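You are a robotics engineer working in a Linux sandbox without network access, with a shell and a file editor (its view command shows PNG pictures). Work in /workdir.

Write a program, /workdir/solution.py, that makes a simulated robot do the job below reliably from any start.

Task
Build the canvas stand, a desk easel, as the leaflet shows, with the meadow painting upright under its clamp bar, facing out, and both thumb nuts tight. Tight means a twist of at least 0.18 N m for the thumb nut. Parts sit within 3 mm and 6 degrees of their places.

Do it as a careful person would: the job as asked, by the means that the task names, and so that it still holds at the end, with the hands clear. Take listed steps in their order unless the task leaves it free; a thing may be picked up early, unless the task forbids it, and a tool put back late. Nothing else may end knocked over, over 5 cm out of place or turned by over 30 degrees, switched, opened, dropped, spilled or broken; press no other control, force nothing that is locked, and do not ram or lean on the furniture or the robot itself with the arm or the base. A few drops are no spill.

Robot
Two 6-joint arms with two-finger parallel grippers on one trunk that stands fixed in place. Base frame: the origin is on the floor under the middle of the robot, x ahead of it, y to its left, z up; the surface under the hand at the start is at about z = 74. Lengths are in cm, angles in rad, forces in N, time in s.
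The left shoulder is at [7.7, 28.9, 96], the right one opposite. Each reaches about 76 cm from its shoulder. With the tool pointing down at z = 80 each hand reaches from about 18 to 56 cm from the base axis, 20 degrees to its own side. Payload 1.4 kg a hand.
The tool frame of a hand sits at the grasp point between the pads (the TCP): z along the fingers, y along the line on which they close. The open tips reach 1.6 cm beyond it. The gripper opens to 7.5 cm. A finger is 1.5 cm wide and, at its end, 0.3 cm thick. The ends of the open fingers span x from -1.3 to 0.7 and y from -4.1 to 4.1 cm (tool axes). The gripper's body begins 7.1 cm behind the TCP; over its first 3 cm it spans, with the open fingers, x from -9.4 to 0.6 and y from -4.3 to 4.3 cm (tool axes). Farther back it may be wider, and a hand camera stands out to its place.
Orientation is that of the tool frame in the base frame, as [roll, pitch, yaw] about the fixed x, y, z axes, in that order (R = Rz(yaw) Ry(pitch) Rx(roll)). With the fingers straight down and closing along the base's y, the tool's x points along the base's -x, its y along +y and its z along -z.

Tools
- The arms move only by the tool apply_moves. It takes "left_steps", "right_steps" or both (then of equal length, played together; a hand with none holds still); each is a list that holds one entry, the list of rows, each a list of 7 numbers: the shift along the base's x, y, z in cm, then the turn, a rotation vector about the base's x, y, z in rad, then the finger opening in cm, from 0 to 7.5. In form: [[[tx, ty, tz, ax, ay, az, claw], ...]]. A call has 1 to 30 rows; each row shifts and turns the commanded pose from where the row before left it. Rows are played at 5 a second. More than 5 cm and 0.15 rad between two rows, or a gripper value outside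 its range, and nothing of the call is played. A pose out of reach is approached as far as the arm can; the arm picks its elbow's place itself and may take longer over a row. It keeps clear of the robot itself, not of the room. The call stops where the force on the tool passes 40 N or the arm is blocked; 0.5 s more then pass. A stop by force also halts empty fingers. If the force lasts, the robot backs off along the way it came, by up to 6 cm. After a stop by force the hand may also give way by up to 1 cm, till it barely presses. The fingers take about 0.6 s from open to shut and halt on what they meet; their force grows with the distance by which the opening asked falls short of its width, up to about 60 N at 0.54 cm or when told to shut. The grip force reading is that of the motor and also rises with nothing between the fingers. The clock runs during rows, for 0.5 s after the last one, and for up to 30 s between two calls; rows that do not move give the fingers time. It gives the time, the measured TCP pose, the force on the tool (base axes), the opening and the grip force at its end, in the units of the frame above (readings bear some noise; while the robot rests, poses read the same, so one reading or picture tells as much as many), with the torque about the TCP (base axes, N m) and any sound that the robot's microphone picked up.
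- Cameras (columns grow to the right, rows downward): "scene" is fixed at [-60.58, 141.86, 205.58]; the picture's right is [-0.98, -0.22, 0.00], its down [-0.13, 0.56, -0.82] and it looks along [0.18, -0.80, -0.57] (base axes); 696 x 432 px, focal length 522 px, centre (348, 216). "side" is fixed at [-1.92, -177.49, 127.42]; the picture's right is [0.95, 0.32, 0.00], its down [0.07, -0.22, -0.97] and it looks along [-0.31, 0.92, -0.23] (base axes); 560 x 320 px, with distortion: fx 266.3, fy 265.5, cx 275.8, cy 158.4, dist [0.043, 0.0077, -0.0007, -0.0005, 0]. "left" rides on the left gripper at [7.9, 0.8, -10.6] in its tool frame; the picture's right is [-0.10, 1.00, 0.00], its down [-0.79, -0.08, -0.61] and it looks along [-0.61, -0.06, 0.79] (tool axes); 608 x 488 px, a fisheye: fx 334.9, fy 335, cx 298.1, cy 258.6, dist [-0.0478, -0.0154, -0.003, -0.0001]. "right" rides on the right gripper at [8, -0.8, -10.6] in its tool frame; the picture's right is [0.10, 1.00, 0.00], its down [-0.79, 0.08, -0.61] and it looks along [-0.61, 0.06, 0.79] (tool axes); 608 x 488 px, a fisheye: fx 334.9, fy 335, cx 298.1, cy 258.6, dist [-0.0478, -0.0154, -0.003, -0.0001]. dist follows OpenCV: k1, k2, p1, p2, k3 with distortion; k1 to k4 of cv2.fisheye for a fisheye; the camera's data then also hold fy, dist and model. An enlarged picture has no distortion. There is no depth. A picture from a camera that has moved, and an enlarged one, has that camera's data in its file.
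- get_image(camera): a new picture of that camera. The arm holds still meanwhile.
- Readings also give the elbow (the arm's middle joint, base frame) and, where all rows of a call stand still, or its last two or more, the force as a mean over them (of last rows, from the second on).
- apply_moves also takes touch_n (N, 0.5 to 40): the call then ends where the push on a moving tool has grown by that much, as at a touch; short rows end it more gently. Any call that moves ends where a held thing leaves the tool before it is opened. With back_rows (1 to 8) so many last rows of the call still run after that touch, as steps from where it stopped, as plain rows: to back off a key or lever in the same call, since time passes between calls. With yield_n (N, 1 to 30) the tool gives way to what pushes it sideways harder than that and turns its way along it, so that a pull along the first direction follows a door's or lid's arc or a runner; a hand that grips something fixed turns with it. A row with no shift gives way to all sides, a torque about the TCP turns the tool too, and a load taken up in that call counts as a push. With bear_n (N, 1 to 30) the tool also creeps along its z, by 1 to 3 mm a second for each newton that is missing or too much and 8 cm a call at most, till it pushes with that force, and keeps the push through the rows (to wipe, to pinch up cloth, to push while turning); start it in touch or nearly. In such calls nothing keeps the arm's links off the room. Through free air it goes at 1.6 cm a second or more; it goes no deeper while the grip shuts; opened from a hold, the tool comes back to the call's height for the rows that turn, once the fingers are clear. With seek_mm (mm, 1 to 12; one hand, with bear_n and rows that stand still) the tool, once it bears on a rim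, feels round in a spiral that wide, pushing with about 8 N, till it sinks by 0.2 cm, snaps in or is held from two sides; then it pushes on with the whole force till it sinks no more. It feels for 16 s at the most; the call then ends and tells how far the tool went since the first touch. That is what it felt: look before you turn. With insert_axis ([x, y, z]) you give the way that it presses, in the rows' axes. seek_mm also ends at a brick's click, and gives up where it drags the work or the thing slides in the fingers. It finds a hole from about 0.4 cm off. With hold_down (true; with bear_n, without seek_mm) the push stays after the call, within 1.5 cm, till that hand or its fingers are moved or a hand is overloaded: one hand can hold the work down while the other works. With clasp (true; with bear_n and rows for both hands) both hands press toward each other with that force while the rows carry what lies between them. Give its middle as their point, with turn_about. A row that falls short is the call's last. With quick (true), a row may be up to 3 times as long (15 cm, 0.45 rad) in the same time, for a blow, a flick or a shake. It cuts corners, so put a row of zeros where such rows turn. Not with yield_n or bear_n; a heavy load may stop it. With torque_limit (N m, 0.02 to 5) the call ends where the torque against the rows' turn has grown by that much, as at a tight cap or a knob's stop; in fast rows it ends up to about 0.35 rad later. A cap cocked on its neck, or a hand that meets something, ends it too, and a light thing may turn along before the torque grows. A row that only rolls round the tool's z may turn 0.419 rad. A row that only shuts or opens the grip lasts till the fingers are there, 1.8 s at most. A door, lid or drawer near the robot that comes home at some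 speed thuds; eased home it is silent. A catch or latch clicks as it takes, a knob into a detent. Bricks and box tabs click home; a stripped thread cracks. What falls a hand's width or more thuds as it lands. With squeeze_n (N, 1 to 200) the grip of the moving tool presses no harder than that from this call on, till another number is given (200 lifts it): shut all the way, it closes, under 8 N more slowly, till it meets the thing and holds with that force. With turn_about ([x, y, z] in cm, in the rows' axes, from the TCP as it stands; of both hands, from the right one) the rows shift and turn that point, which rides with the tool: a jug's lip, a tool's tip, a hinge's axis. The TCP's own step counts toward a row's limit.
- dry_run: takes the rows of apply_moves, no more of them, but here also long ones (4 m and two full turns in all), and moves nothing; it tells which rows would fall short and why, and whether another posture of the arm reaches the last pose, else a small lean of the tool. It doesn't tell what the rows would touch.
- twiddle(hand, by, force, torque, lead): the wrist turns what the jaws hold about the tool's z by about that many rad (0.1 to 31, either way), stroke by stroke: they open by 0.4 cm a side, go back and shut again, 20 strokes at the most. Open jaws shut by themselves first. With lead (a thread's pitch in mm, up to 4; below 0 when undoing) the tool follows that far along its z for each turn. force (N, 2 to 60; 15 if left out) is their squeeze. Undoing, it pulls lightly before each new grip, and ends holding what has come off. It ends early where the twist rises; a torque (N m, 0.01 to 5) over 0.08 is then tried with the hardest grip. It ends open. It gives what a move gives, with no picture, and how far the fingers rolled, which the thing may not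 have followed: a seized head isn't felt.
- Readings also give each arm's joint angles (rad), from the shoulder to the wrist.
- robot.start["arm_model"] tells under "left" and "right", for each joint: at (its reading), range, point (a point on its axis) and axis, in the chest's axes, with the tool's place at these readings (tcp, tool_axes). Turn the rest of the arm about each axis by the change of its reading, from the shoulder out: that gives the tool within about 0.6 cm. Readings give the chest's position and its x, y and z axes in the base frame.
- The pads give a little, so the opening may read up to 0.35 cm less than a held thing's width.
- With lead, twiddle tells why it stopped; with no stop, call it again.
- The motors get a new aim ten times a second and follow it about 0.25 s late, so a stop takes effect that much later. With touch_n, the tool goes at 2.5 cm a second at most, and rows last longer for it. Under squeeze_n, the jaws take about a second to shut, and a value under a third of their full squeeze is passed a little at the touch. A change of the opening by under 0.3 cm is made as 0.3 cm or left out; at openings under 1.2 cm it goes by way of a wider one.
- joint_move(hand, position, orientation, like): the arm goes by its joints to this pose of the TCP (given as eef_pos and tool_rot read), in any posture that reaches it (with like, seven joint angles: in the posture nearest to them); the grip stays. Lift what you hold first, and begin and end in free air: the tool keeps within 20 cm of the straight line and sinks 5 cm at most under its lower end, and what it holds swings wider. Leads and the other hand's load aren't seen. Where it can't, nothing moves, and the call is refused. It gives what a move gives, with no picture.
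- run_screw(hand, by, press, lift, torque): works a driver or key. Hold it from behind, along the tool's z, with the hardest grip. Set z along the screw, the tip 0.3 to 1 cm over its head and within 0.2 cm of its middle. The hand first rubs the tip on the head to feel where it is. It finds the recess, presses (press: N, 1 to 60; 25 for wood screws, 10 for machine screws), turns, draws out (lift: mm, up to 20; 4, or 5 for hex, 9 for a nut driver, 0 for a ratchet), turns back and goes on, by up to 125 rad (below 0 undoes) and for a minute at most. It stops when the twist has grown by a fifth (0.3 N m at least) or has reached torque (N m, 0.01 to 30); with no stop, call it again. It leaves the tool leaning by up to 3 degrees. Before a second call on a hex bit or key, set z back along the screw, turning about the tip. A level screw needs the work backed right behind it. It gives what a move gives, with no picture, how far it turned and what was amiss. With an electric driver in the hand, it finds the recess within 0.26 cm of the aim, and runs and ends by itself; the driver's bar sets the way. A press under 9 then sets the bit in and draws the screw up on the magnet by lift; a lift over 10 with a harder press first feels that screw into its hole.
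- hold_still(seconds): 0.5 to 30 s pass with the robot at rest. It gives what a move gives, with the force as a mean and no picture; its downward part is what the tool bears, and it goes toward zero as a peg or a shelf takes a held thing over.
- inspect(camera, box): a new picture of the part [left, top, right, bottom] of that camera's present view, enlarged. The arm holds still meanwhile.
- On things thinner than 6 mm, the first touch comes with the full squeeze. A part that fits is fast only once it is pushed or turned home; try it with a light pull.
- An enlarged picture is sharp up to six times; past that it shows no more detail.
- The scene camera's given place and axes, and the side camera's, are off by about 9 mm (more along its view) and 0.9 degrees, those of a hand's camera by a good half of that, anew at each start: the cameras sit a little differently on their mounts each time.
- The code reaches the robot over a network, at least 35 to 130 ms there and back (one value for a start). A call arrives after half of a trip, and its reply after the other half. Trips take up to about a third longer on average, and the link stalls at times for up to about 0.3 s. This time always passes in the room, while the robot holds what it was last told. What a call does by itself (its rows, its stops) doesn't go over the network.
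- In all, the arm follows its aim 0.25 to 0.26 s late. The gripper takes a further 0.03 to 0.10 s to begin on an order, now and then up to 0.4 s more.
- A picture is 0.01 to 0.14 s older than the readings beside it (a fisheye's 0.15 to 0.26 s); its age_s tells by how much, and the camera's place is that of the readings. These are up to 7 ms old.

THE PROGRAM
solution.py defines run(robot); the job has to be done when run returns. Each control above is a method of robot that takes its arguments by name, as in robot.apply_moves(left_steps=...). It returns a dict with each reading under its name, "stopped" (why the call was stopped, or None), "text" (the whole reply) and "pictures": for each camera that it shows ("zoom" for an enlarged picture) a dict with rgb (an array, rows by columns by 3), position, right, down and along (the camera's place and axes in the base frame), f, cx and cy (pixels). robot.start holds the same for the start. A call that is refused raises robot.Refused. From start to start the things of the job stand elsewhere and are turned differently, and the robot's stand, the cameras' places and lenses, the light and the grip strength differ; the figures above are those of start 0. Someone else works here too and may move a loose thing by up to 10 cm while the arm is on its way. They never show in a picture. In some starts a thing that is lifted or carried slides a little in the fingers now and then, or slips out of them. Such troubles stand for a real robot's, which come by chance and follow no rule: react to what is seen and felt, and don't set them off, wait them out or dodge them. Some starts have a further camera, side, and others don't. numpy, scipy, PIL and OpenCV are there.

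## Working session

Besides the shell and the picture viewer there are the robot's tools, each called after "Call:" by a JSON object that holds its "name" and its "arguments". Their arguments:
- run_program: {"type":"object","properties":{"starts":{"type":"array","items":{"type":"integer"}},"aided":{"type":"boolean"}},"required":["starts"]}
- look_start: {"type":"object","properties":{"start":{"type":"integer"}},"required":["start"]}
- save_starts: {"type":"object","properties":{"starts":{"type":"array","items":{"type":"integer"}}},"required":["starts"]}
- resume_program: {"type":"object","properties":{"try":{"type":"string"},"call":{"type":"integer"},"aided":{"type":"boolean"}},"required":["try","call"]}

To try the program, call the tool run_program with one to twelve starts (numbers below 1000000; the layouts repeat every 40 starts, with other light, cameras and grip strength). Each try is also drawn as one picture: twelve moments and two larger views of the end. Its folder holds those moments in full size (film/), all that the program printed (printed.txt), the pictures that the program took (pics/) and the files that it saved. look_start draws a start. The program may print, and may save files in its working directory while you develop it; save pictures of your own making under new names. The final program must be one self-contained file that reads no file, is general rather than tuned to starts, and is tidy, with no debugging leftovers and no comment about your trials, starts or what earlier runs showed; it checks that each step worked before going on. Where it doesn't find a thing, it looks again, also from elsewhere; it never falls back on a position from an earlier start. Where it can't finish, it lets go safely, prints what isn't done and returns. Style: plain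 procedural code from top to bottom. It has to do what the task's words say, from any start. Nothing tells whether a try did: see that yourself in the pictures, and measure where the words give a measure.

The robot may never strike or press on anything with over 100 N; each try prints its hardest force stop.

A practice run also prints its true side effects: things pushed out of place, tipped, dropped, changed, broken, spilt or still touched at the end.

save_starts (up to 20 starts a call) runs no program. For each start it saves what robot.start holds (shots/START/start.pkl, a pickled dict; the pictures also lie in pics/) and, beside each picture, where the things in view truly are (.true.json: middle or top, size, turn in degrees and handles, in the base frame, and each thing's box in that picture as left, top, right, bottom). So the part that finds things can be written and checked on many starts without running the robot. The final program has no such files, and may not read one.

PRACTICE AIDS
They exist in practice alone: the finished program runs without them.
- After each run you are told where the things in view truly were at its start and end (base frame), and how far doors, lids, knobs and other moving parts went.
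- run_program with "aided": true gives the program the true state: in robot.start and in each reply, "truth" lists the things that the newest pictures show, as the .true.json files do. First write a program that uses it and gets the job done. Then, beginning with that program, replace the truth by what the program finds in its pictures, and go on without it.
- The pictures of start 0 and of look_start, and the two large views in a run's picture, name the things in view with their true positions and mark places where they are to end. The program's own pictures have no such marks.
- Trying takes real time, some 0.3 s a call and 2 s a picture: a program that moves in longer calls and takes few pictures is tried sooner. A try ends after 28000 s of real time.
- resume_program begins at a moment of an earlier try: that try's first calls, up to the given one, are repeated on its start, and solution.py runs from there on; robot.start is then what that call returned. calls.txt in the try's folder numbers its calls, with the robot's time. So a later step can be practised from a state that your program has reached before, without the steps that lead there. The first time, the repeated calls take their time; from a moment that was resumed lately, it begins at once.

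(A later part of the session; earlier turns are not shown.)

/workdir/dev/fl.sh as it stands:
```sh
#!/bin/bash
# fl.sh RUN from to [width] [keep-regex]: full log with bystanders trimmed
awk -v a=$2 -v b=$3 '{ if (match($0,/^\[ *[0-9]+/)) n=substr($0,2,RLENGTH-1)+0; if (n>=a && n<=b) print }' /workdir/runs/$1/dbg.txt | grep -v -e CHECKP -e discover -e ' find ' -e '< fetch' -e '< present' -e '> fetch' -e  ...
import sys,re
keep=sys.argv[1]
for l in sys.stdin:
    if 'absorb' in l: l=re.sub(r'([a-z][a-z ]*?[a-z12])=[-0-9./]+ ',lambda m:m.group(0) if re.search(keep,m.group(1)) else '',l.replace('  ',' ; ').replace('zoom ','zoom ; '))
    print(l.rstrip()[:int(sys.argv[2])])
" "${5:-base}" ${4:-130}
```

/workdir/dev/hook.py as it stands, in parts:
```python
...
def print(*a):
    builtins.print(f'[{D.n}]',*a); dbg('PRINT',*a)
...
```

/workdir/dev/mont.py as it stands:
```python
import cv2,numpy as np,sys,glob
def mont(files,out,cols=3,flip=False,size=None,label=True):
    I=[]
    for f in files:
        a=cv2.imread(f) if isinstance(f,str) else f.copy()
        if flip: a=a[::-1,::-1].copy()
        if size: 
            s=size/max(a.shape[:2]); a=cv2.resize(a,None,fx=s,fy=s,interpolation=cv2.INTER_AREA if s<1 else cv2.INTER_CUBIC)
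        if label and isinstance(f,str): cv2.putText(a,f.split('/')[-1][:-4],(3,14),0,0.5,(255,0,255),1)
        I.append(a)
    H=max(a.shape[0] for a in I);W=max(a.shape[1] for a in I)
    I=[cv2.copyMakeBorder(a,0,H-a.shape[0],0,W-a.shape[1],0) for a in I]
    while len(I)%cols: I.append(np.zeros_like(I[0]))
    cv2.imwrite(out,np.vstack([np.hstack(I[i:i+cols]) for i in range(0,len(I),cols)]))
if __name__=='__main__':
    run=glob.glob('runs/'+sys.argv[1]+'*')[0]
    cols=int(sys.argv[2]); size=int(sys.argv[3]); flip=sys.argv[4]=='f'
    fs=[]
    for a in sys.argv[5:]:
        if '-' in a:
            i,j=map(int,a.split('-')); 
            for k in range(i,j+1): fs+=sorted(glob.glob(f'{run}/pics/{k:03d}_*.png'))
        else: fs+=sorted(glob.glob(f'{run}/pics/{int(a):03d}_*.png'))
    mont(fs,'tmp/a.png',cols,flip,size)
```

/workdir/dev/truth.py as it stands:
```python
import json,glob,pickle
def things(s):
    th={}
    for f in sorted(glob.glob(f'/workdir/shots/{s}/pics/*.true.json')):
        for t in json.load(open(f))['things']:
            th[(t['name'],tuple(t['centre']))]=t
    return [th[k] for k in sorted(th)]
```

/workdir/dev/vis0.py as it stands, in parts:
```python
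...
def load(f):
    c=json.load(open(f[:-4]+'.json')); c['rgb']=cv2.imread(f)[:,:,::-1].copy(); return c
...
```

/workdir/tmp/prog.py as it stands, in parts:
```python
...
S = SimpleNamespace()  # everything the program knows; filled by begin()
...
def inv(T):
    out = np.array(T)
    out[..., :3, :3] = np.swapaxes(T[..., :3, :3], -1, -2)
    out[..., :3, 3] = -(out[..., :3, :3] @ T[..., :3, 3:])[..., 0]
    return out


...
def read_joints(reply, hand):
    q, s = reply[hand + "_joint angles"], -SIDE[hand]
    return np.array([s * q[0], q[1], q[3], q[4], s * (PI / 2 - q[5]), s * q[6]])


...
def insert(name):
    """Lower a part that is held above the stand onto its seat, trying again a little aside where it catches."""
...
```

```bash
cd /workdir && python3 - <<'EOF'
import sys,pickle; sys.path.insert(0,'/workdir/dev')
from tools import *
log=pickle.load(open('runs/032_start8/log.pkl','rb'))
for n,name,kw,rep in log:
    if (198<=n<=207 or 236<=n<=238) and name=='apply_moves':
        r=np.array(kw['left_steps'][0]); print(n,len(r),r[:,:6].sum(0).round(3),rep['left_eef_pos'],read_joints(rep,'left').round(3),rep['left_ft_force'],rep['left_wrist_torque'],[(t['centre'],t['yaw']) for t in rep['truth'] or [] if 'base' in t['name'] or 'upright' in t['name']])
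hand,lens,st,a,k=pickle.load(open('runs/032_start8/st/0195.pkl','rb')); vars(S).update(st)
print(inv(S.things['upright 2'].pose).round(2))
EOF
grep -E "PRINT|CHECKPOINT (present|mount)" runs/032_start6/dbg.txt | cut -c1-110 | head -12; bash dev/fl.sh 032_start6 50 66 170 'base|upright'
```

```text
198 2 [ 0.049  0.046 -0.161 -0.002  0.002  0.002] [36.18, 24.28, 99.34] [-0.084 -0.705  2.704 -0.086 -0.203  0.037] [0.3, 1.0, 0.2] [0.01, 0.07, -0.06] [([41.8, 16.3, 77.2], 72.0), ([35.8, 12.1, 88.0], -108.0), ([39.0, 23.5, 92.1], -107.0)]
199 3 [ 0.131  0.042 -0.387 -0.003 -0.     0.003] [36.34, 24.4, 98.93] [-0.077 -0.693  2.717 -0.113 -0.203  0.026] [-0.6, -0.8, 0.2] [0.01, 0.08, 0.0] [([41.8, 16.3, 77.2], 72.0), ([35.8, 12.1, 88.0], -108.0), ([39.1, 23.4, 91.7], -107.0)]
200 3 [ 0.039 -0.083 -0.393  0.004 -0.001 -0.004] [36.35, 24.29, 98.61] [-0.082 -0.686  2.728 -0.129 -0.201  0.026] [-2.1, 1.1, 2.8] [0.07, 0.35, -0.05] [([41.8, 16.3, 77.2], 72.0), ([35.8, 12.1, 88.0], -108.0), ([39.1, 23.4, 91.3], -107.0)]
201 3 [ 0.065 -0.022 -0.393 -0.    -0.     0.   ] [36.43, 24.3, 98.25] [-0.082 -0.679  2.742 -0.155 -0.201  0.028] [-0.2, 0.4, 0.7] [0.01, 0.04, 0.0] [([41.8, 16.3, 77.2], 72.0), ([35.8, 12.1, 88.0], -108.0), ([39.2, 23.5, 91.0], -107.0)]
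202 9 [ 0.405 -0.138 -2.423 -0.    -0.     0.   ] [37.53, 23.99, 97.11] [-0.086 -0.595  2.806 -0.354 -0.208  0.026] [-6.3, 1.4, 8.4] [0.05, 0.26, -0.09] [([41.9, 16.3, 77.4], 72.0), ([36.1, 11.9, 88.3], -108.0), ([40.0, 23.2, 90.3], -108.0)]
203 2 [ 0.511 -0.151  1.184 -0.01  -0.042 -0.007] [37.75, 23.89, 97.54] [-0.086 -0.592  2.805 -0.374 -0.213  0.024] [-6.1, 1.4, 5.1] [0.06, 0.18, -0.06] [([42.0, 16.3, 77.5], 72.0), ([36.2, 11.9, 88.4], -108.0), ([40.2, 23.2, 90.4], -108.0)]
206 4 [-0.88   0.407 -0.022 -0.018 -0.044  0.001] [36.76, 24.43, 97.17] [-0.054 -0.653  2.873 -0.414 -0.241  0.017] [2.6, -1.1, 0.2] [-0.06, -0.09, 0.03] [([41.9, 16.4, 77.2], 72.0), ([35.8, 12.0, 88.0], -108.0), ([39.5, 23.5, 90.0], -108.0)]
207 10 [ 0.443 -0.269 -1.623 -0.002 -0.014 -0.004] [37.48, 24.06, 96.5] [-0.066 -0.564  2.92  -0.6   -0.238  0.016] [-5.4, 2.3, 5.7] [0.03, 0.05, -0.08] [([42.1, 16.4, 77.3], 71.0), ([36.1, 12.1, 88.2], -109.0), ([40.1, 23.3, 89.5], -109.0)]
236 18 [-0.646  0.235  4.33   0.     0.     0.   ] [36.83, 24.44, 97.8] [ 0.002 -0.627  2.955 -0.639 -0.334 -0.038] [0.4, -0.8, -8.0] [0.32, 0.09, 0.04] [([39.6, 16.6, 78.0], 71.0), ([34.6, 11.9, 89.2], -109.0), ([38.7, 23.5, 90.4], -109.0)]
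237 25 [  2.911  20.535 -17.377   0.745   1.563  -0.176] [45.37, 36.18, 95.11] [ 0.15  -0.089  2.279  0.035 -0.108  0.487] [-2.6, -1.0, -1.3] [-0.05, -0.06, 0.01] [([48.4, 25.6, 77.2], 53.0), ([41.2, 23.5, 88.0], -127.0), ([48.5, 33.0, 88.0], -127.0)]
[[ 0.    1.    0.   -0.01]
 [ 0.49  0.   -0.87  1.82]
 [-0.87  0.   -0.49 19.19]
 [ 0.    0.    0.    1.  ]]
[  62  154.9] PRINT Setback: the upright 2 left the fingers.
[ 128  272.3] CHECKPOINT mount upright 1 leaflet:(-1.4,0.6,-0.2) base:(0.4,0.2,0.0) painting:(0.7,-0.0,0.0) cl
[ 128  272.3] CHECKPOINT present upright 1 leaflet:(-1.4,0.6,-0.2) base:(0.4,0.2,0.0) painting:(0.7,-0.0,0.0) 
[ 170  346.1] CHECKPOINT mount upright 2 base:(0.4,0.2,0.1) painting:(0.8,0.0,0.0) clamp bar:(0.9,0.2,-0.1) up
[ 170  346.1] CHECKPOINT present upright 2 base:(0.4,0.2,0.1) painting:(0.8,0.0,0.0) clamp bar:(0.9,0.2,-0.1) 
[ 240  467.7] PRINT Setback: the left hand was stopped: stopped in row 19 (left hand): the arm was blocked; th
[ 240  467.7] CHECKPOINT mount upright 2 leaflet:(-0.4,1.4,-0.2) base:(1.3,1.1,-8.5) painting:(0.8,0.0,0.0) re
[ 240  467.7] CHECKPOINT present upright 2 leaflet:(-0.4,1.4,-0.2) base:(1.3,1.1,-8.5) painting:(0.8,0.0,0.0) 
[ 268  552.4] PRINT Setback: the upright 2 left the fingers.
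[ 325  738.3] CHECKPOINT mount upright 2 base:(0.4,0.2,-0.0) painting:(0.8,0.0,0.0) rest:(0.8,0.0,-0.0) clamp 
[ 325  738.3] CHECKPOINT present upright 2 base:(0.4,0.2,-0.0) painting:(0.8,0.0,0.0) rest:(0.8,0.0,-0.0) clam
[ 405  960.5] PRINT Setback: the upright 2 was not found.
[  50  135.9]   claw left 3.18 -> 3.18 0.0
[  51  138.2]   glide left calls 1 err [ 0.02 -0.   -0.49] [ 0.09  0.1  -0.44] F [-0.1, -1.2, -1.5]
[ ; 52 ; 138.2] absorb left ; upright 1=0.96/0.32 0.7s
[  52  138.2] < let_go upright 1 table  4.6s
[  52  138.2] < put_down upright 1  26.7s
[  52  138.2] > take left upright 2
[  53  142.5]   claw left 3.20 -> 3.18 0.2
[ ; 55 ; 147.1] absorb left ; base=0.71/0.11 upright 2=0.96/0.11 0.9s
[  57  150.1]   glide left calls 2 err [ 0.09  0.05 -0.  ] [-0.15 -0.11 -0.05] F [-2.2, 0.5, 1.2]
[ ; 58 ; 150.1] absorb left ; base=0.86/0.02 upright 2=0.95/0.03 0.8s
[  59  151.7]   glide left calls 1 err [-0.07 -0.04  0.07] [-0.1  -0.01  0.01] F [0.2, 0.3, 0.8]
[  60  152.6]   claw left 0.00 -> 1.29 52.1
[  61  153.8] STOPPED apply_moves stopped in row 4 (left hand): the held thing left the tool; the commanded pose is now the measured one
[  62  154.9] < take left upright 2 TROUBLE the upright 2 left the fingers
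[  62  154.9] < clear_site  TROUBLE the upright 2 left the fingers
[  62  154.9] < place_base  TROUBLE the upright 2 left the fingers
[  62  154.9] PRINT Setback: the upright 2 left the fingers.
[  62  154.9] > place_base
[  62  154.9] > view
[  63  156.2]   claw left 7.50 -> 7.48 0.0
[ ; 65 ; 159.4] absorb left ; base=0.73/0.12 0.3s
[  65  159.4] < view   5.9s
[  65  159.4] > view 20.730166750943994
[  66  162.0]   claw left 7.50 -> 7.48 0.1
```

```bash
cd /workdir && bash dev/fl.sh 032_start6 160 275 150 'base|upright' | grep -v -e post_watcher -e line_up -e claw | head -120
```

```text
[ 160  332.8]    sink 2.56 lag -0.08 push 0.2 [-0.12 -0.24  2.47] [0.2, 2.1, 0.2]
[ 161  335.4]    sink 0.35 lag 0.04 push 1.1 [-0.1  -0.22  0.39] [-0.9, 1.5, 0.9]
[ 162  336.7]    sink -0.05 lag 0.13 push -0.1 [-0.11 -0.28  0.08] [-0.5, 0.0, -0.2]
[ 163  337.9]    sink -0.45 lag 0.32 push 5.3 [-0.13 -0.28 -0.13] [-2.5, 2.8, 4.9]
[ 164  338.8]    sink -0.5 lag 0.35 push 6.0 [-0.14 -0.36 -0.15] [-3.1, 3.3, 5.5]
[ 166 ; 339.8] absorb left ; base=0.77/0.10 upright 2=0.93/0.04 upright 1=0.90/0.24 1.7s
[ 167 ; 339.8] absorb right ; base=0.66/0.09 upright 1=0.89/0.06 0.7s
[ 167  339.8]    after sink [ 0.05 -0.05 -0.01]
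[ 167  339.8] > let_go upright 1 base
[ 169  346.1]   glide right calls 1 err [ 0.21 -0.06  0.21] [ 0.27 -0.06  0.22] F [0.9, -3.9, -0.1]
[ 170 ; 346.1] absorb right ; base=0.82/0.12 upright 1=0.90/0.08 0.7s
[ 170  346.1] < let_go upright 1 base  4.9s
[ 170  346.1] < mount upright 1  82.2s
[ 170  346.1] > mount upright 2
[ 170  346.1] > take left upright 2 260
[ 175 ; 363.8] absorb left ; base=0.71/0.19 upright 1=0.77/0.14 upright 2=0.88/0.18 0.5s
[ 177  366.5]   glide left calls 2 err [ 0.03  0.07 -0.07] [ 0.29  0.19 -0.19] F [1.0, -1.7, 0.2]
[ 178 ; 366.5] absorb left ; base=0.79/0.10 upright 1=0.67/0.08 upright 2=0.77/0.12 0.2s
[ 179  367.9]   glide left calls 1 err [-0.05  0.    0.08] [-0.08 -0.08  0.2 ] F [0.0, 0.1, 0.7]
[ 181  371.2]   glide left calls 1 err [ 0.16 -0.13 -0.26] [-0.11 -0.13 -0.07] F [-0.5, 0.0, -0.8]
[ 182 ; 371.2] absorb left ; base=0.68/0.04 upright 1=0.80/0.03 upright 2=0.84/0.08 2.2s
[ 182  371.2] < take left upright 2 260  21.7s
[ 185 ; 381.3] absorb left ; upright 1=0.92/0.19 upright 2=0.86/0.21 1.0s
[ 188 ; 390.0] absorb right ; base=0.69/0.24 upright 1=0.87/0.18 upright 2=0.93/0.30 0.5s
[ 189  393.1]   glide left calls 1 err [0.2  0.01 0.2 ] [-0.25 -0.12  0.05] F [-0.5, 1.0, 1.3]
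[ 190 ; 393.1] absorb right ; base=0.72/0.06 upright 1=0.91/0.06 upright 2=0.90/0.21 1.3s
[ 191 ; 393.1] absorb left ; base=0.84/0.01 upright 1=0.85/0.01 upright 2=0.88/0.01 0.3s
[ 194 ; 400.9] absorb right ; base=0.77/0.08 upright 1=0.89/0.08 upright 2=0.94/0.15 1.0s
[ 195 ; 400.9] absorb left ; base=0.85/0.02 upright 1=0.87/0.03 upright 2=0.92/0.00 0.9s
[ 199  407.1]    sink 3.75 lag -0.04 push 2.0 [-0.12  0.02  3.7 ] [-0.2, 0.2, 0.8]
[ 200  408.2]    sink 3.35 lag -0.02 push 2.1 [-0.03  0.02  3.32] [1.4, -0.6, 1.2]
[ 201  409.4]    sink 2.95 lag -0.11 push 3.1 [0.05 0.02 2.84] [-0.2, 0.1, 1.9]
[ 202  410.6]    sink 2.55 lag 0.0 push 2.1 [-0.02  0.02  2.55] [0.0, -0.1, 0.9]
[ 203  412.9]    sink 0.35 lag 0.6 push 9.4 [ 0.06 -0.96  0.95] [-6.3, 1.5, 7.2]
[ 205 ; 413.9] absorb right ; base=0.76/0.26 upright 1=0.86/0.25 upright 2=0.87/0.39 0.9s
[ 206 ; 413.9] absorb left ; base=0.88/0.06 upright 1=0.89/0.06 upright 2=0.88/0.04 1.1s
[ 206  413.9]    after sink [ 0.08 -0.04  1.19]
[ 207  417.5]   glide left calls 1 err [ 0.03  0.08 -0.16] [-0.63  0.32 -0.19] F [0.7, -0.9, -0.4]
[ 208  419.9]    sink 0.35 lag 0.61 push 9.1 [ 0.13 -0.67  0.96] [-6.9, 1.2, 7.4]
[ 210 ; 420.8] absorb right ; base=0.74/0.14 upright 1=0.91/0.12 upright 2=0.88/0.34 0.3s
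[ 211 ; 420.8] absorb left ; base=0.85/0.09 upright 1=0.85/0.14 upright 2=0.92/0.04 0.3s
[ 211  420.8]    after sink [ 0.03 -0.    1.09]
[ 212  424.0]   glide left calls 1 err [-0.06 -0.04 -0.18] [-0.18  0.23 -0.09] F [2.6, -1.0, -0.1]
[ 213  426.4]    sink 0.35 lag 0.47 push 8.5 [-0.04 -0.53  0.82] [-6.7, 1.7, 6.8]
[ 215 ; 427.3] absorb right ; base=0.75/0.18 upright 1=0.86/0.11 upright 2=0.91/0.13 0.5s
[ 216 ; 427.3] absorb left ; base=0.90/0.06 upright 1=0.91/0.09 upright 2=0.92/0.02 0.8s
[ 216  427.3]    after sink [-0.   -0.04  0.96]
[ 217  430.6]   glide left calls 1 err [ 0.02 -0.   -0.09] [-0.39  0.02 -0.01] F [2.5, -0.8, -2.8]
[ 218  432.0]    sink 0.35 lag 0.51 push 9.6 [ 0.04 -0.42  0.86] [-4.8, 0.7, 5.6]
[ 220 ; 432.9] absorb right ; base=0.75/0.12 upright 1=0.87/0.05 upright 2=0.91/0.15 0.4s
[ 221 ; 432.9] absorb left ; base=0.93/0.06 upright 1=0.95/0.08 upright 2=0.87/0.04 0.3s
[ 221  432.9]    after sink [-0.03 -0.02  0.93]
[ 222  435.9]   glide left calls 1 err [-0.09  0.09 -0.19] [-0.11  0.06 -0.04] F [1.2, -0.2, -0.9]
[ 223  438.2]    sink 0.35 lag 0.48 push 7.1 [ 0.05 -0.48  0.83] [-4.7, 2.2, 5.2]
[ 225 ; 439.2] absorb right ; base=0.75/0.22 upright 1=0.92/0.18 upright 2=0.92/0.04 0.3s
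[ 226 ; 439.2] absorb left ; base=0.90/0.04 upright 1=0.91/0.07 upright 2=0.83/0.01 0.5s
[ 226  439.2]    after sink [-0.02 -0.02  0.9 ]
[ 227  442.3]   glide left calls 1 err [-0.13  0.09 -0.2 ] [ 0.    0.21 -0.07] F [0.2, 0.0, -2.1]
[ 228  444.6]    sink 0.35 lag 0.38 push 8.0 [-0.03 -0.44  0.73] [-4.5, 1.4, 5.2]
[ 230 ; 445.6] absorb right ; base=0.74/0.17 upright 1=0.88/0.12 upright 2=0.91/0.15 0.7s
[ 231 ; 445.6] absorb left ; base=0.93/0.12 upright 1=0.95/0.08 upright 2=0.89/0.04 0.9s
[ 231  445.6]    after sink [-0.05 -0.03  0.88]
[ 232  448.8]   glide left calls 1 err [-0.03  0.02 -0.26] [-0.22  0.36  0.03] F [2.1, -1.0, -2.0]
[ 233  451.2]    sink 0.35 lag 0.36 push 4.8 [ 0.06 -0.35  0.71] [-1.1, -0.2, 2.3]
[ 234  452.6]    sink -0.05 lag 0.7 push 10.1 [ 0.07 -0.86  0.65] [-6.5, 1.7, 6.7]
[ 236 ; 453.5] absorb right ; base=0.76/0.25 upright 1=0.92/0.20 upright 2=0.85/0.26 1.1s
[ 237 ; 453.5] absorb left ; base=0.91/0.09 upright 1=0.93/0.07 upright 2=0.86/0.01 0.3s
[ 237  453.5]    after sink [-0.01 -0.02  0.71]
[ 238  459.1]   glide left calls 1 err [-1.18 -0.17 -2.84] [ 1.03  6.23 -0.8 ] F [0.7, -1.2, -9.0]
[ 238  459.1] > put_down upright 2
[ 239  466.6] STOPPED apply_moves stopped in row 19 (left hand): the arm was blocked; the commanded pose is now the measured one
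[ 240  467.7] < put_down upright 2 TROUBLE the left hand was stopped: stopped in row 19 (left hand): the arm was blocked; the commanded pose is now th
[ 240  467.7] < mount upright 2 TROUBLE the left hand was stopped: stopped in row 19 (left hand): the arm was blocked; the commanded pose is now the m
[ 240  467.7] PRINT Setback: the left hand was stopped: stopped in row 19 (left hand): the arm was blocked; the commanded pose is now the measured one
[ 240  467.7] > mount upright 2
[ 244 ; 480.4] absorb left ; upright 1=0.15/0.35 upright 2=0.88/0.62 0.8s
[ 247 ; 488.8] absorb right ; base=0.05/0.18 upright 1=0.14/0.14 upright 2=0.17/0.16 4.3s
[ 248  496.9]   glide left calls 1 err [0.15 0.05 0.08] [ 0.15 -0.44  0.66] F [0.3, -0.2, -4.8]
[ 249 ; 496.9] absorb right ; base=0.12/0.07 upright 1=0.19/0.06 upright 2=0.14/0.06 2.0s
[ 250 ; 496.9] absorb left ; upright 1=0.11/0.26 upright 2=0.55/0.02 3.1s
[ 253 ; 510.6] absorb right ; base=0.05/0.17 upright 1=0.07/0.13 upright 2=0.89/0.49 3.7s
[ 254 ; 510.6] absorb left ; upright 1=0.08/0.01 upright 2=0.80/0.02 1.8s
[ 257  524.6]    sink 3.78 lag 0.28 push -0.5 [-0.   -0.12  4.05] [-1.3, -1.4, -4.1]
[ 258  527.2]    sink 3.38 lag 0.67 push 0.2 [ 0.02 -0.41  4.04] [-1.9, 0.0, -3.5]
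[ 259  528.4]    sink 2.98 lag 1.03 push 1.4 [-0.03 -0.48  4.01] [-2.1, 0.8, -2.4]
[ 261 ; 529.5] absorb right ; base=0.06/0.10 upright 1=0.06/0.10 upright 2=0.66/1.16 1.7s
[ 262 ; 529.5] absorb left ; upright 1=0.04/0.01 upright 2=0.84/0.02 0.4s
[ 262  529.5]    after sink [-0.13  2.41  5.08]
[ 265 ; 541.2] absorb right ; base=0.09/0.20 upright 1=0.06/0.16 upright 2=0.62/0.23 1.7s
[ 266  546.3]   glide left calls 1 err [ 0.02  0.04 -0.1 ] [-0.14  0.07  0.02] F [0.7, 0.2, -8.3]
[ 266  546.3] > put_down upright 2
[ 267  551.3] STOPPED apply_moves stopped in row 8 (left hand): the held thing left the tool; the commanded pose is now the measured one
[ 268  552.4] < put_down upright 2 TROUBLE the upright 2 left the fingers
[ 268  552.4] < mount upright 2 TROUBLE the upright 2 left the fingers
[ 268  552.4] PRINT Setback: the upright 2 left the fingers.
[ 268  552.4] > view
[ 271 ; 557.9] absorb left ; base=0.08/0.14 upright 1=0.00/0.13 3.6s
[ 271  557.9] < view   16.9s
[ 271  557.9] > view
[ 274 ; 568.2] absorb left ; base=0.05/0.09 upright 1=0.00/0.07 3.3s
[ 274  568.2] < view   19.3s
[ 274  568.2] > view
```

```bash
cd /workdir; wc -l src/*.py; cat src/8b_mount.py
```

```text
   128 src/1_geometry.py
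   206 src/2_shapes.py
    81 src/3_arms.py
   134 src/4_estimate.py
   410 src/5_vision.py
   141 src/6_planning.py
   212 src/6b_grips.py
   131 src/7_motion.py
   571 src/8_steps.py
   211 src/8b_mount.py
    83 src/8c_screw.py
    65 src/9_main.py
  2373 total
# ------------------------------------------------------------------------------------ putting it together

ROCKING = shifted(spread((0.006, 0.009, 0.02), (0.04, 0.02, 0.02)), inv(PIVOT))
SEARCH = [(0, 0), (0, 0), (0, 0.12), (0, -0.12), (0.12, 0), (-0.12, 0)]
LOWEST = {"painting": -0.05, "cup": -0.25, "nut": THREAD - 0.3}  # aims for the parts that are not pressed home


def at_rest(name, lift=0.0):
    """The parent, pose and covariance of a part that has been left on the stand."""
    if name in UPRIGHTS:
        return "base", where("base") @ LEANING @ inv(RISE) @ SEATS[name][0], ROCKING
    if name == "painting":  # its foot is at the ledge's lip and it leans on the back rail
        return "base", where("base") @ SEATS[name][0] @ at(0, -0.2, 0.05) @ turn(0, -0.06), spread((0.02, 0.01, 0.01), 0.15)
    return "base", where("base") @ SEATS[name][0] @ at(z=lift), spread(0.01, (0.15, 0.12, 0.05))


def mounted(name):
    return name in S.things and S.things[name].parent == "base"


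def confirm(name, lift=0.0):
    """Look from several sides whether a part is on its seat; if it is not, it counts as lost."""
    put(name, *at_rest(name, lift))
    for _ in range(4):
        pic = view(middle_of(name))
        if pic and pic.shares.get(name, 0) > GOOD:
            return True
    forget(name)
    return False


def watch_stand(hand):
    """Look at the stand after it may have been shifted."""
    loosen("base", table_spread(where("base"), 0.04, 0.4))
    look(hand)


def seat_now(name, lift=0.0):
    """Where a part has to be at some height over its seat, going by the stand as it really is."""
    base, seat = where("base"), SEATS[name][0] @ at(z=lift)
    height = (inv(RISE) @ seat)[2, 3] + SOCKET_DEPTH
    if name in BARS:
        left, right = (where(upright) @ at(z=height) for upright in UPRIGHTS)
        T = aimed((left + right)[:3, 3] / 2, (base @ seat)[:3, 2], (right - left)[:3, 3])
        return T @ at(z=(inv(T) @ base @ seat)[2, 3])
    if KINDS[name] == "nut":
        return where(name.replace("nut", "upright")) @ at(z=height)
    return base @ seat


def joints_of(name):
    """The points of a part, in its own axes, that have to meet the stand."""
    return np.array([[-6.0, 0, 0], [6, 0, 0]]) if name in BARS + ("painting",) else np.zeros((1, 3))


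def height_of(name):
    return (inv(seat_now(name)) @ where(name))[2, 3]


def misfit(name):
    """How far each joint of a part is off its way to the seat (x, y) and above the seat (z)."""
    height = height_of(name)
    return placed(inv(seat_now(name, height)) @ where(name), joints_of(name)) - joints_of(name) + height * Z


def post_watcher(name, gate, across):
    """Put the free hand's camera where it sees the joints, either across the working hand's line of sight or along it."""
    hand = holder(name)
    watcher, poses = OTHER[hand], np.array([seat_now(name, lift) for lift in (gate + 0.4, gate + 3, gate / 2, 0)])
    points = placed(poses[0], (joints_of(name)[:, None] + [[0, 0, -0.8], [0, 0, -0.1], [0, 0, 0.5]]).reshape(-1, 3))
    busy = reach(hand, tool_for(name, poses))[0]
    set_claw(watcher, 7.5)
    postures, eyes, scores = viewpoints(watcher, points, (17, 34), (-0.1, 0.8), np.vstack([busy, true_joints(hand)]))
    sights, axis = eyes - points.mean(0), poses[0][:3, 2]
    own = unit(np.cross(axis, (tool_for(name, poses[0]) @ S.arm[hand].mount)[:3, 3] - points.mean(0)))
    bearing = np.abs(unit(sights) @ (own if across else np.cross(axis, own)))
    go_to_best(watcher, postures, scores * (0.2 + bearing) / np.sqrt(length(sights)) * S.random.uniform(0.85, 1, len(scores)))


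def watch(name, closely, touched=False):
    """Look at a held part and the stand with both cameras.  Tells whether the watcher made the part out."""
    hand = holder(name)
    loosen(name, slack(name) / (16 if touched else 200))
    if touched:
        S.P[SLOT["base"], SLOT["base"]] += table_spread(where("base"), 0.01, 0.1)
        for part in children("base"):
            put(part, *at_rest(part))
    share = look(OTHER[hand]).shares.get(name, 0)
    look(hand)
    for point in placed(where(name), joints_of(name)) if closely else ():
        look(OTHER[hand], point, 4.5)
    return share > GOOD


def tool_over_seat(name, lift, aside=(0, 0)):
    """The tool pose that holds a part at a height over its seat."""
    T = seat_now(name, lift) @ at(*aside)
    if form_of(name).round:
        T = aimed(T[:3, 3], T[:3, 2], where(name)[:3, 0])
    return tool_for(name, T)


def line_up(name, gate, aside, within):
    """Creep down to just over a gate, correcting on the way; the joints stick and slip, so it takes some goes."""
    hand = holder(name)
    for lift in gate + np.array([0.7, 0.55, 0.45, 0.35, 0.3, 0.25, 0.25]):
        off = misfit(name) - (*aside, 0)
        dbg('   line_up',off.ravel())
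        if length(off[:, :2]).max() < within and off[:, 2].max() < gate + 0.65:
            return
        lift = min(lift, max(off[:, 2].mean() - 0.1, gate + 0.15))
        straight(hand, between(where(hand), tool_over_seat(name, lift, aside), 0.8), 0.3)


def sink(name, lowest, aside):
    """Lower a held part toward a height over its seat until something holds it up; then ease the push.
    Sideways errors are trimmed only while nothing guides the part, so that no force builds up."""
    hand, level, gates, resistance = holder(name), height_of(name), SEATS[name][1], 0
    aim, axis, free = where(hand), seat_now(name)[:3, 2], np.array(S.reply[hand + "_ft_force"])
    while level > lowest:
        if height_of(name) > gates[0] - 0.1 or name == "painting":
            aim = between(aim, tool_for(name, where(name) @ at(z=level - height_of(name))), 0.6)
        ahead = max([gate for gate in gates if gate < level + 0.7] + [0])
        stride = np.clip(level - ahead - 0.35, 0.4, np.interp(resistance, (0.35, 0.7), (3, 0.4)))
        level, start = max(level - stride, lowest), aim
        aim = tool_over_seat(name, level, (0, -0.4) if name == "painting" and level < 0.35 else aside)
        if straight(hand, aim, 0.15 * stride + 0.05, start, touch_n=14):
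            return
        lag, push = height_of(name) - level, dot(S.reply[hand + "_ft_force"] - free, axis)
        dbg('   sink',round(level,2),'lag',round(lag,2),'push',round(push,1),misfit(name).ravel(),S.reply[hand + "_ft_force"])
        resistance = lag + 0.08 * push
        if resistance > 0.95:
            break
    straight(hand, between(aim, where(hand), 0.8), start=aim)


def present(name, use):
    """Fetch a part and hold it above its seat."""
    fetch(name, use)
    hand = holder(name)
    retwin(name, inv(form_of(name).twins[use(hand, present_grip(name)).argmin()]))
    for part in children("base"):
        put(part, *at_rest(part))
    travel(hand, reach(hand, tool_for(name, where("base") @ SEATS[name][0] @ seat_path(name)[-1]))[0])
    look(hand)


def approach(name, gate, aside, again):
    """Hold a part over a gate, see from two bearings where it is, and line it up."""
    hand, tight = holder(name), name in ("head rail", *NUTS)
    post_watcher(name, gate, across=False)
    look(OTHER[hand])
    if glide(hand, tool_over_seat(name, gate + 1.1, aside), 0.3, tries=1) > 1.5:
        raise Trouble(f"the {name} cannot be held over its place")
    watch(name, tight or again, again)
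    for _ in range(3):
        post_watcher(name, gate, across=True)
        if watch(name, tight or again):
            break
    line_up(name, gate, aside, 0.08 if tight else 0.14)


def insert(name):
    """Lower a part that is held above the stand onto its seat, trying again a little aside where it catches."""
    hand, gates = holder(name), SEATS[name][1]
    gate, tried = gates[0], []
    while len(tried) < 14 and tried.count(gate) < len(SEARCH):
        aside = SEARCH[tried.count(gate)] if gate else (0, 0)
        if gate:
            approach(name, gate, aside, bool(tried))
        else:
            glide(hand, tool_over_seat(name, height_of(name) + 0.2), 0.2, tries=1)
        tried.append(gate)
        sink(name, LOWEST.get(KINDS[name], -0.5), aside)
        watch(name, name == "head rail", True)
        off, grace = misfit(name), 0.03 * tried.count(gate)
        dbg('   after sink',off.ravel())
        if off[:, 2].max() < (0.95 if name in NUTS else 0.24 + grace) and abs(off[0, 0]) < (0.1 + grace if name == "painting" else 0.6):
            return
        gate = max([gate for gate in gates if abs(gate - off[:, 2].max()) < 0.5 or name == "painting"] + [0])
        gate = gates[0] if off[:, 2].max() > gates[0] or length(off[:, :2]).max() > 0.8 else gate
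    raise Trouble(f"the {name} does not go onto its place")


def draw_off(name):
    """Take a held part back up the way it came."""
    hand, rise = holder(name), max(SEATS[name][1][0] + 2 - misfit(name)[:, 2].min(), 0)
    glide(hand, at(*rise * seat_now(name)[:3, 2]) @ where(hand), 0.3, tries=1)


def mount(name):
    """Put a part on its seat and see that it stays there."""
    def use(hand, grips):
        return seat_cost(hand, name, where("base"), layout(name), grips)

    present(name, use)
    try:
        insert(name)
    except Trouble:
        if holder(name):
            S.shunned[holder(name)].append(reach(holder(name), tool_over_seat(name, 0))[0])
            draw_off(name)
            change_grip(name, use)
            raise
        back_out()
        if confirm(name, THREAD * (name in NUTS)):
            return
        raise
    lift = THREAD * (name in NUTS)
    if let_go(name, *at_rest(name, lift)).shares.get(name, 0) < GOOD and not confirm(name, lift):
        raise Trouble(f"the {name} did not stay on its place")
```

```bash
cd /workdir; cat src/9_main.py src/8c_screw.py
```

```text
# ------------------------------------------------------------------------------------ the job

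def begin(robot):
    start = robot.start
    S.robot, S.random, S.things, S.arm, S.last_seen = robot, np.random.default_rng(0), {}, {}, {}
    S.x, S.P = np.zeros(STATE), np.diag(np.r_[ARM_SPREAD, ARM_SPREAD, np.zeros(STATE - 72)] ** 2)
    S.floor = np.stack(grid(np.arange(MAP_CELLS[0]) + 10.0, np.arange(MAP_CELLS[1]) - 75.0, [TABLE_Z]), -1)
    S.handled, S.tumbled, S.shunned, S.site, S.setbacks = set(), set(), {hand: [] for hand in HANDS}, None, 0
    S.grey_votes = np.zeros(len(S.floor))
    for hand in HANDS:
        lens, joints = start["pictures"][hand], read_joints(start, hand)
        root = at(*start["chest position"]) @ at(6, 30 * SIDE[hand])
        mount = inv(arm_frames(root, joints)[-1]) @ aimed(lens["position"], lens["along"], lens["right"])
        S.arm[hand] = SimpleNamespace(root=root, mount=mount, joints=joints, grey=None, claw=7.5, hold=0.0)
    note(start)


def back_out():
    """Draw both hands away from whatever they are close to."""
    for hand in HANDS:
        if travel_gap(hand, true_joints(hand)[None], layout())[0] < 1.5:
            ways = np.array([backed(where(hand), 4), at(z=4) @ where(hand), where(hand) @ at(z=-4)])
            joints, room = reach(hand, ways)
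            with suppress(Trouble):
                straight(hand, ways[np.argmax(travel_gap(hand, joints, layout()) - 9 * (room < 0))], 0.3)


def persist(step, *arguments):
    """Do a step; after a setback back out and do it anew."""
    for S.setbacks in range(7):
        try:
            return step(*arguments)
        except Trouble as trouble:
            print(f"Setback: {trouble}.")
            back_out()
    raise Trouble("there were too many setbacks")


def build(name):
    find("base")
    if not mounted(name):
        mount(name)
    if name in NUTS:
        screw(name)


def run(robot):
    begin(robot)
    done = []
    try:
        survey()
        persist(place_base)
        persist(gather)
        for name in SEATS:
            persist(build, name)
            done.append(name)
    except (Trouble, robot.Refused) as trouble:
        print(f"Giving up: {trouble}.")
    for step, *arguments in [(set_aside, name) for name in SEATS] + [(travel, hand, HOME[hand]) for hand in HANDS]:
        with suppress(Trouble, robot.Refused):
            persist(step, *arguments)
    missing = [name for name in SEATS if name not in done]
    print("Not done: " + ", ".join(missing) + "." if missing else "The stand is built.")


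# ------------------------------------------------------------------------------------ the thumb nuts

NUT_GRIP = at(z=1.1 + PAD[2]) @ turn(0, PI)
NUT_WIDTH = 2.6
LEAD = 0.1 / (2 * PI)  # how far a nut sinks for each rad
TIGHT = 0.3  # N m as read at the wrist; the task's 0.18 with room for the joints' friction


def round_nut(hand, name, angles):
    """Tool poses with the fingers round a nut, at angles about its stud."""
    place = where(name)[:3, 3]
    return aimed(place, seat_now(name)[:3, 2], S.arm[hand].root[:3, 3] - place) @ turn(2, angles) @ NUT_GRIP


def stroke_range(hand, name):
    """First and last angle of the longest stroke that a hand can give a nut."""
    angles = np.arange(2.2, -2.25, -0.1)
    poses = round_nut(hand, name, angles)
    stations = np.stack([poses @ at(z=height_of(name)), poses, poses @ at(z=-2.5)])
    free = np.isfinite(path_cost(hand, stations, NUT_WIDTH + PLAY, layout(name, "head rail", *UPRIGHTS), 0.5))
    runs = np.split(angles, np.nonzero(~free)[0])
    longest = max(runs, key=len)[1:]
    return longest[[0, -1]] if len(longest) > 6 else np.zeros(2)


def swing(hand, name, angle, pace, **options):
    """Turn the hand about a nut's stud to an angle; turning clockwise, it takes the nut down the thread."""
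    x = (inv(round_nut(hand, name, 0.0) @ inv(NUT_GRIP)) @ where(hand))[:2, 0]
    now = np.arctan2(x[1], x[0])
    angles = np.linspace(now, angle, int(abs(angle - now) / 0.1) + 2)
    drop = np.clip(LEAD * (now - angles), 0, max(height_of(name), 0))
    joints = reach(hand, round_nut(hand, name, angles) @ at(z=drop))[0]
    joints += np.linspace(1, 0, len(joints))[:, None] * (true_joints(hand) - joints[0])
    S.things[name].pose = S.things[name].pose @ at(z=-drop[-1])
    return follow(hand, joints[1:], pace, **options)


def tighten(hand, name, first):
    """Turn a nut on in small steps until the twist is high enough.  Returns the twist, or 0 if it stays loose."""
    twists = [0.0] * 5
    for angle in first - 0.05 * np.arange(1, 12):
        swing(hand, name, angle, 0.3)
        twists.append(dot(np.array(S.reply[hand + "_wrist_torque"]), seat_now(name)[:3, 2]))
        if np.mean(twists[-2:]) > TIGHT or np.mean(twists[-5:]) > 0.85 * TIGHT:
            return max(twists)
    return 0


def screw(name):
    """Run a nut down its stud with a light grip, stroke by stroke, and tighten it with a firm one."""
    hand = max(HANDS, key=lambda hand: np.ptp(stroke_range(hand, name)))
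    (first, last), firm = stroke_range(hand, name), False
    if first == last:
        raise Trouble(f"the {name} cannot be turned where it is")
    set_claw(hand, NUT_WIDTH + PLAY)
    travel(OTHER[hand], HOME[OTHER[hand]])
    travel(hand, reach(hand, round_nut(hand, name, first) @ at(z=-2.5))[0])
    for stroke in range(70):
        if stroke % 4 == 0 or firm:
            loosen(name, spread(0.01, (0.06, 0.06, 0.1)))
            look(hand)
        if apart(where(hand), round_nut(hand, name, first))[0] > 0.16:
            glide(hand, round_nut(hand, name, first), 0.3, tries=2)
        set_claw(hand, 0, 200 if firm else 12)
        if abs(S.arm[hand].opening - NUT_WIDTH) > 0.4:
            break
        twist = tighten(hand, name, first) if firm else 0
        firm = not firm and (swing(hand, name, last, 2, quick=True, torque_limit=0.15) or height_of(name) < 0.02)
        set_claw(hand, NUT_WIDTH + PLAY)
        if twist:
            glide(hand, where(hand) @ at(z=-3), tries=1)
            watch_stand(hand)
            if height_of(name) > 0.4:
                raise Trouble(f"the {name} binds above the head rail")
            print(f"The {name} is tightened to about {twist:.2f} N m.")
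            return
        swing(hand, name, first, 2.5, quick=True)
    set_claw(hand, NUT_WIDTH + PLAY)
    glide(hand, where(hand) @ at(z=-3), tries=1)
    confirm(name, height_of(name))
    raise Trouble(f"the {name} does not get tight")
```

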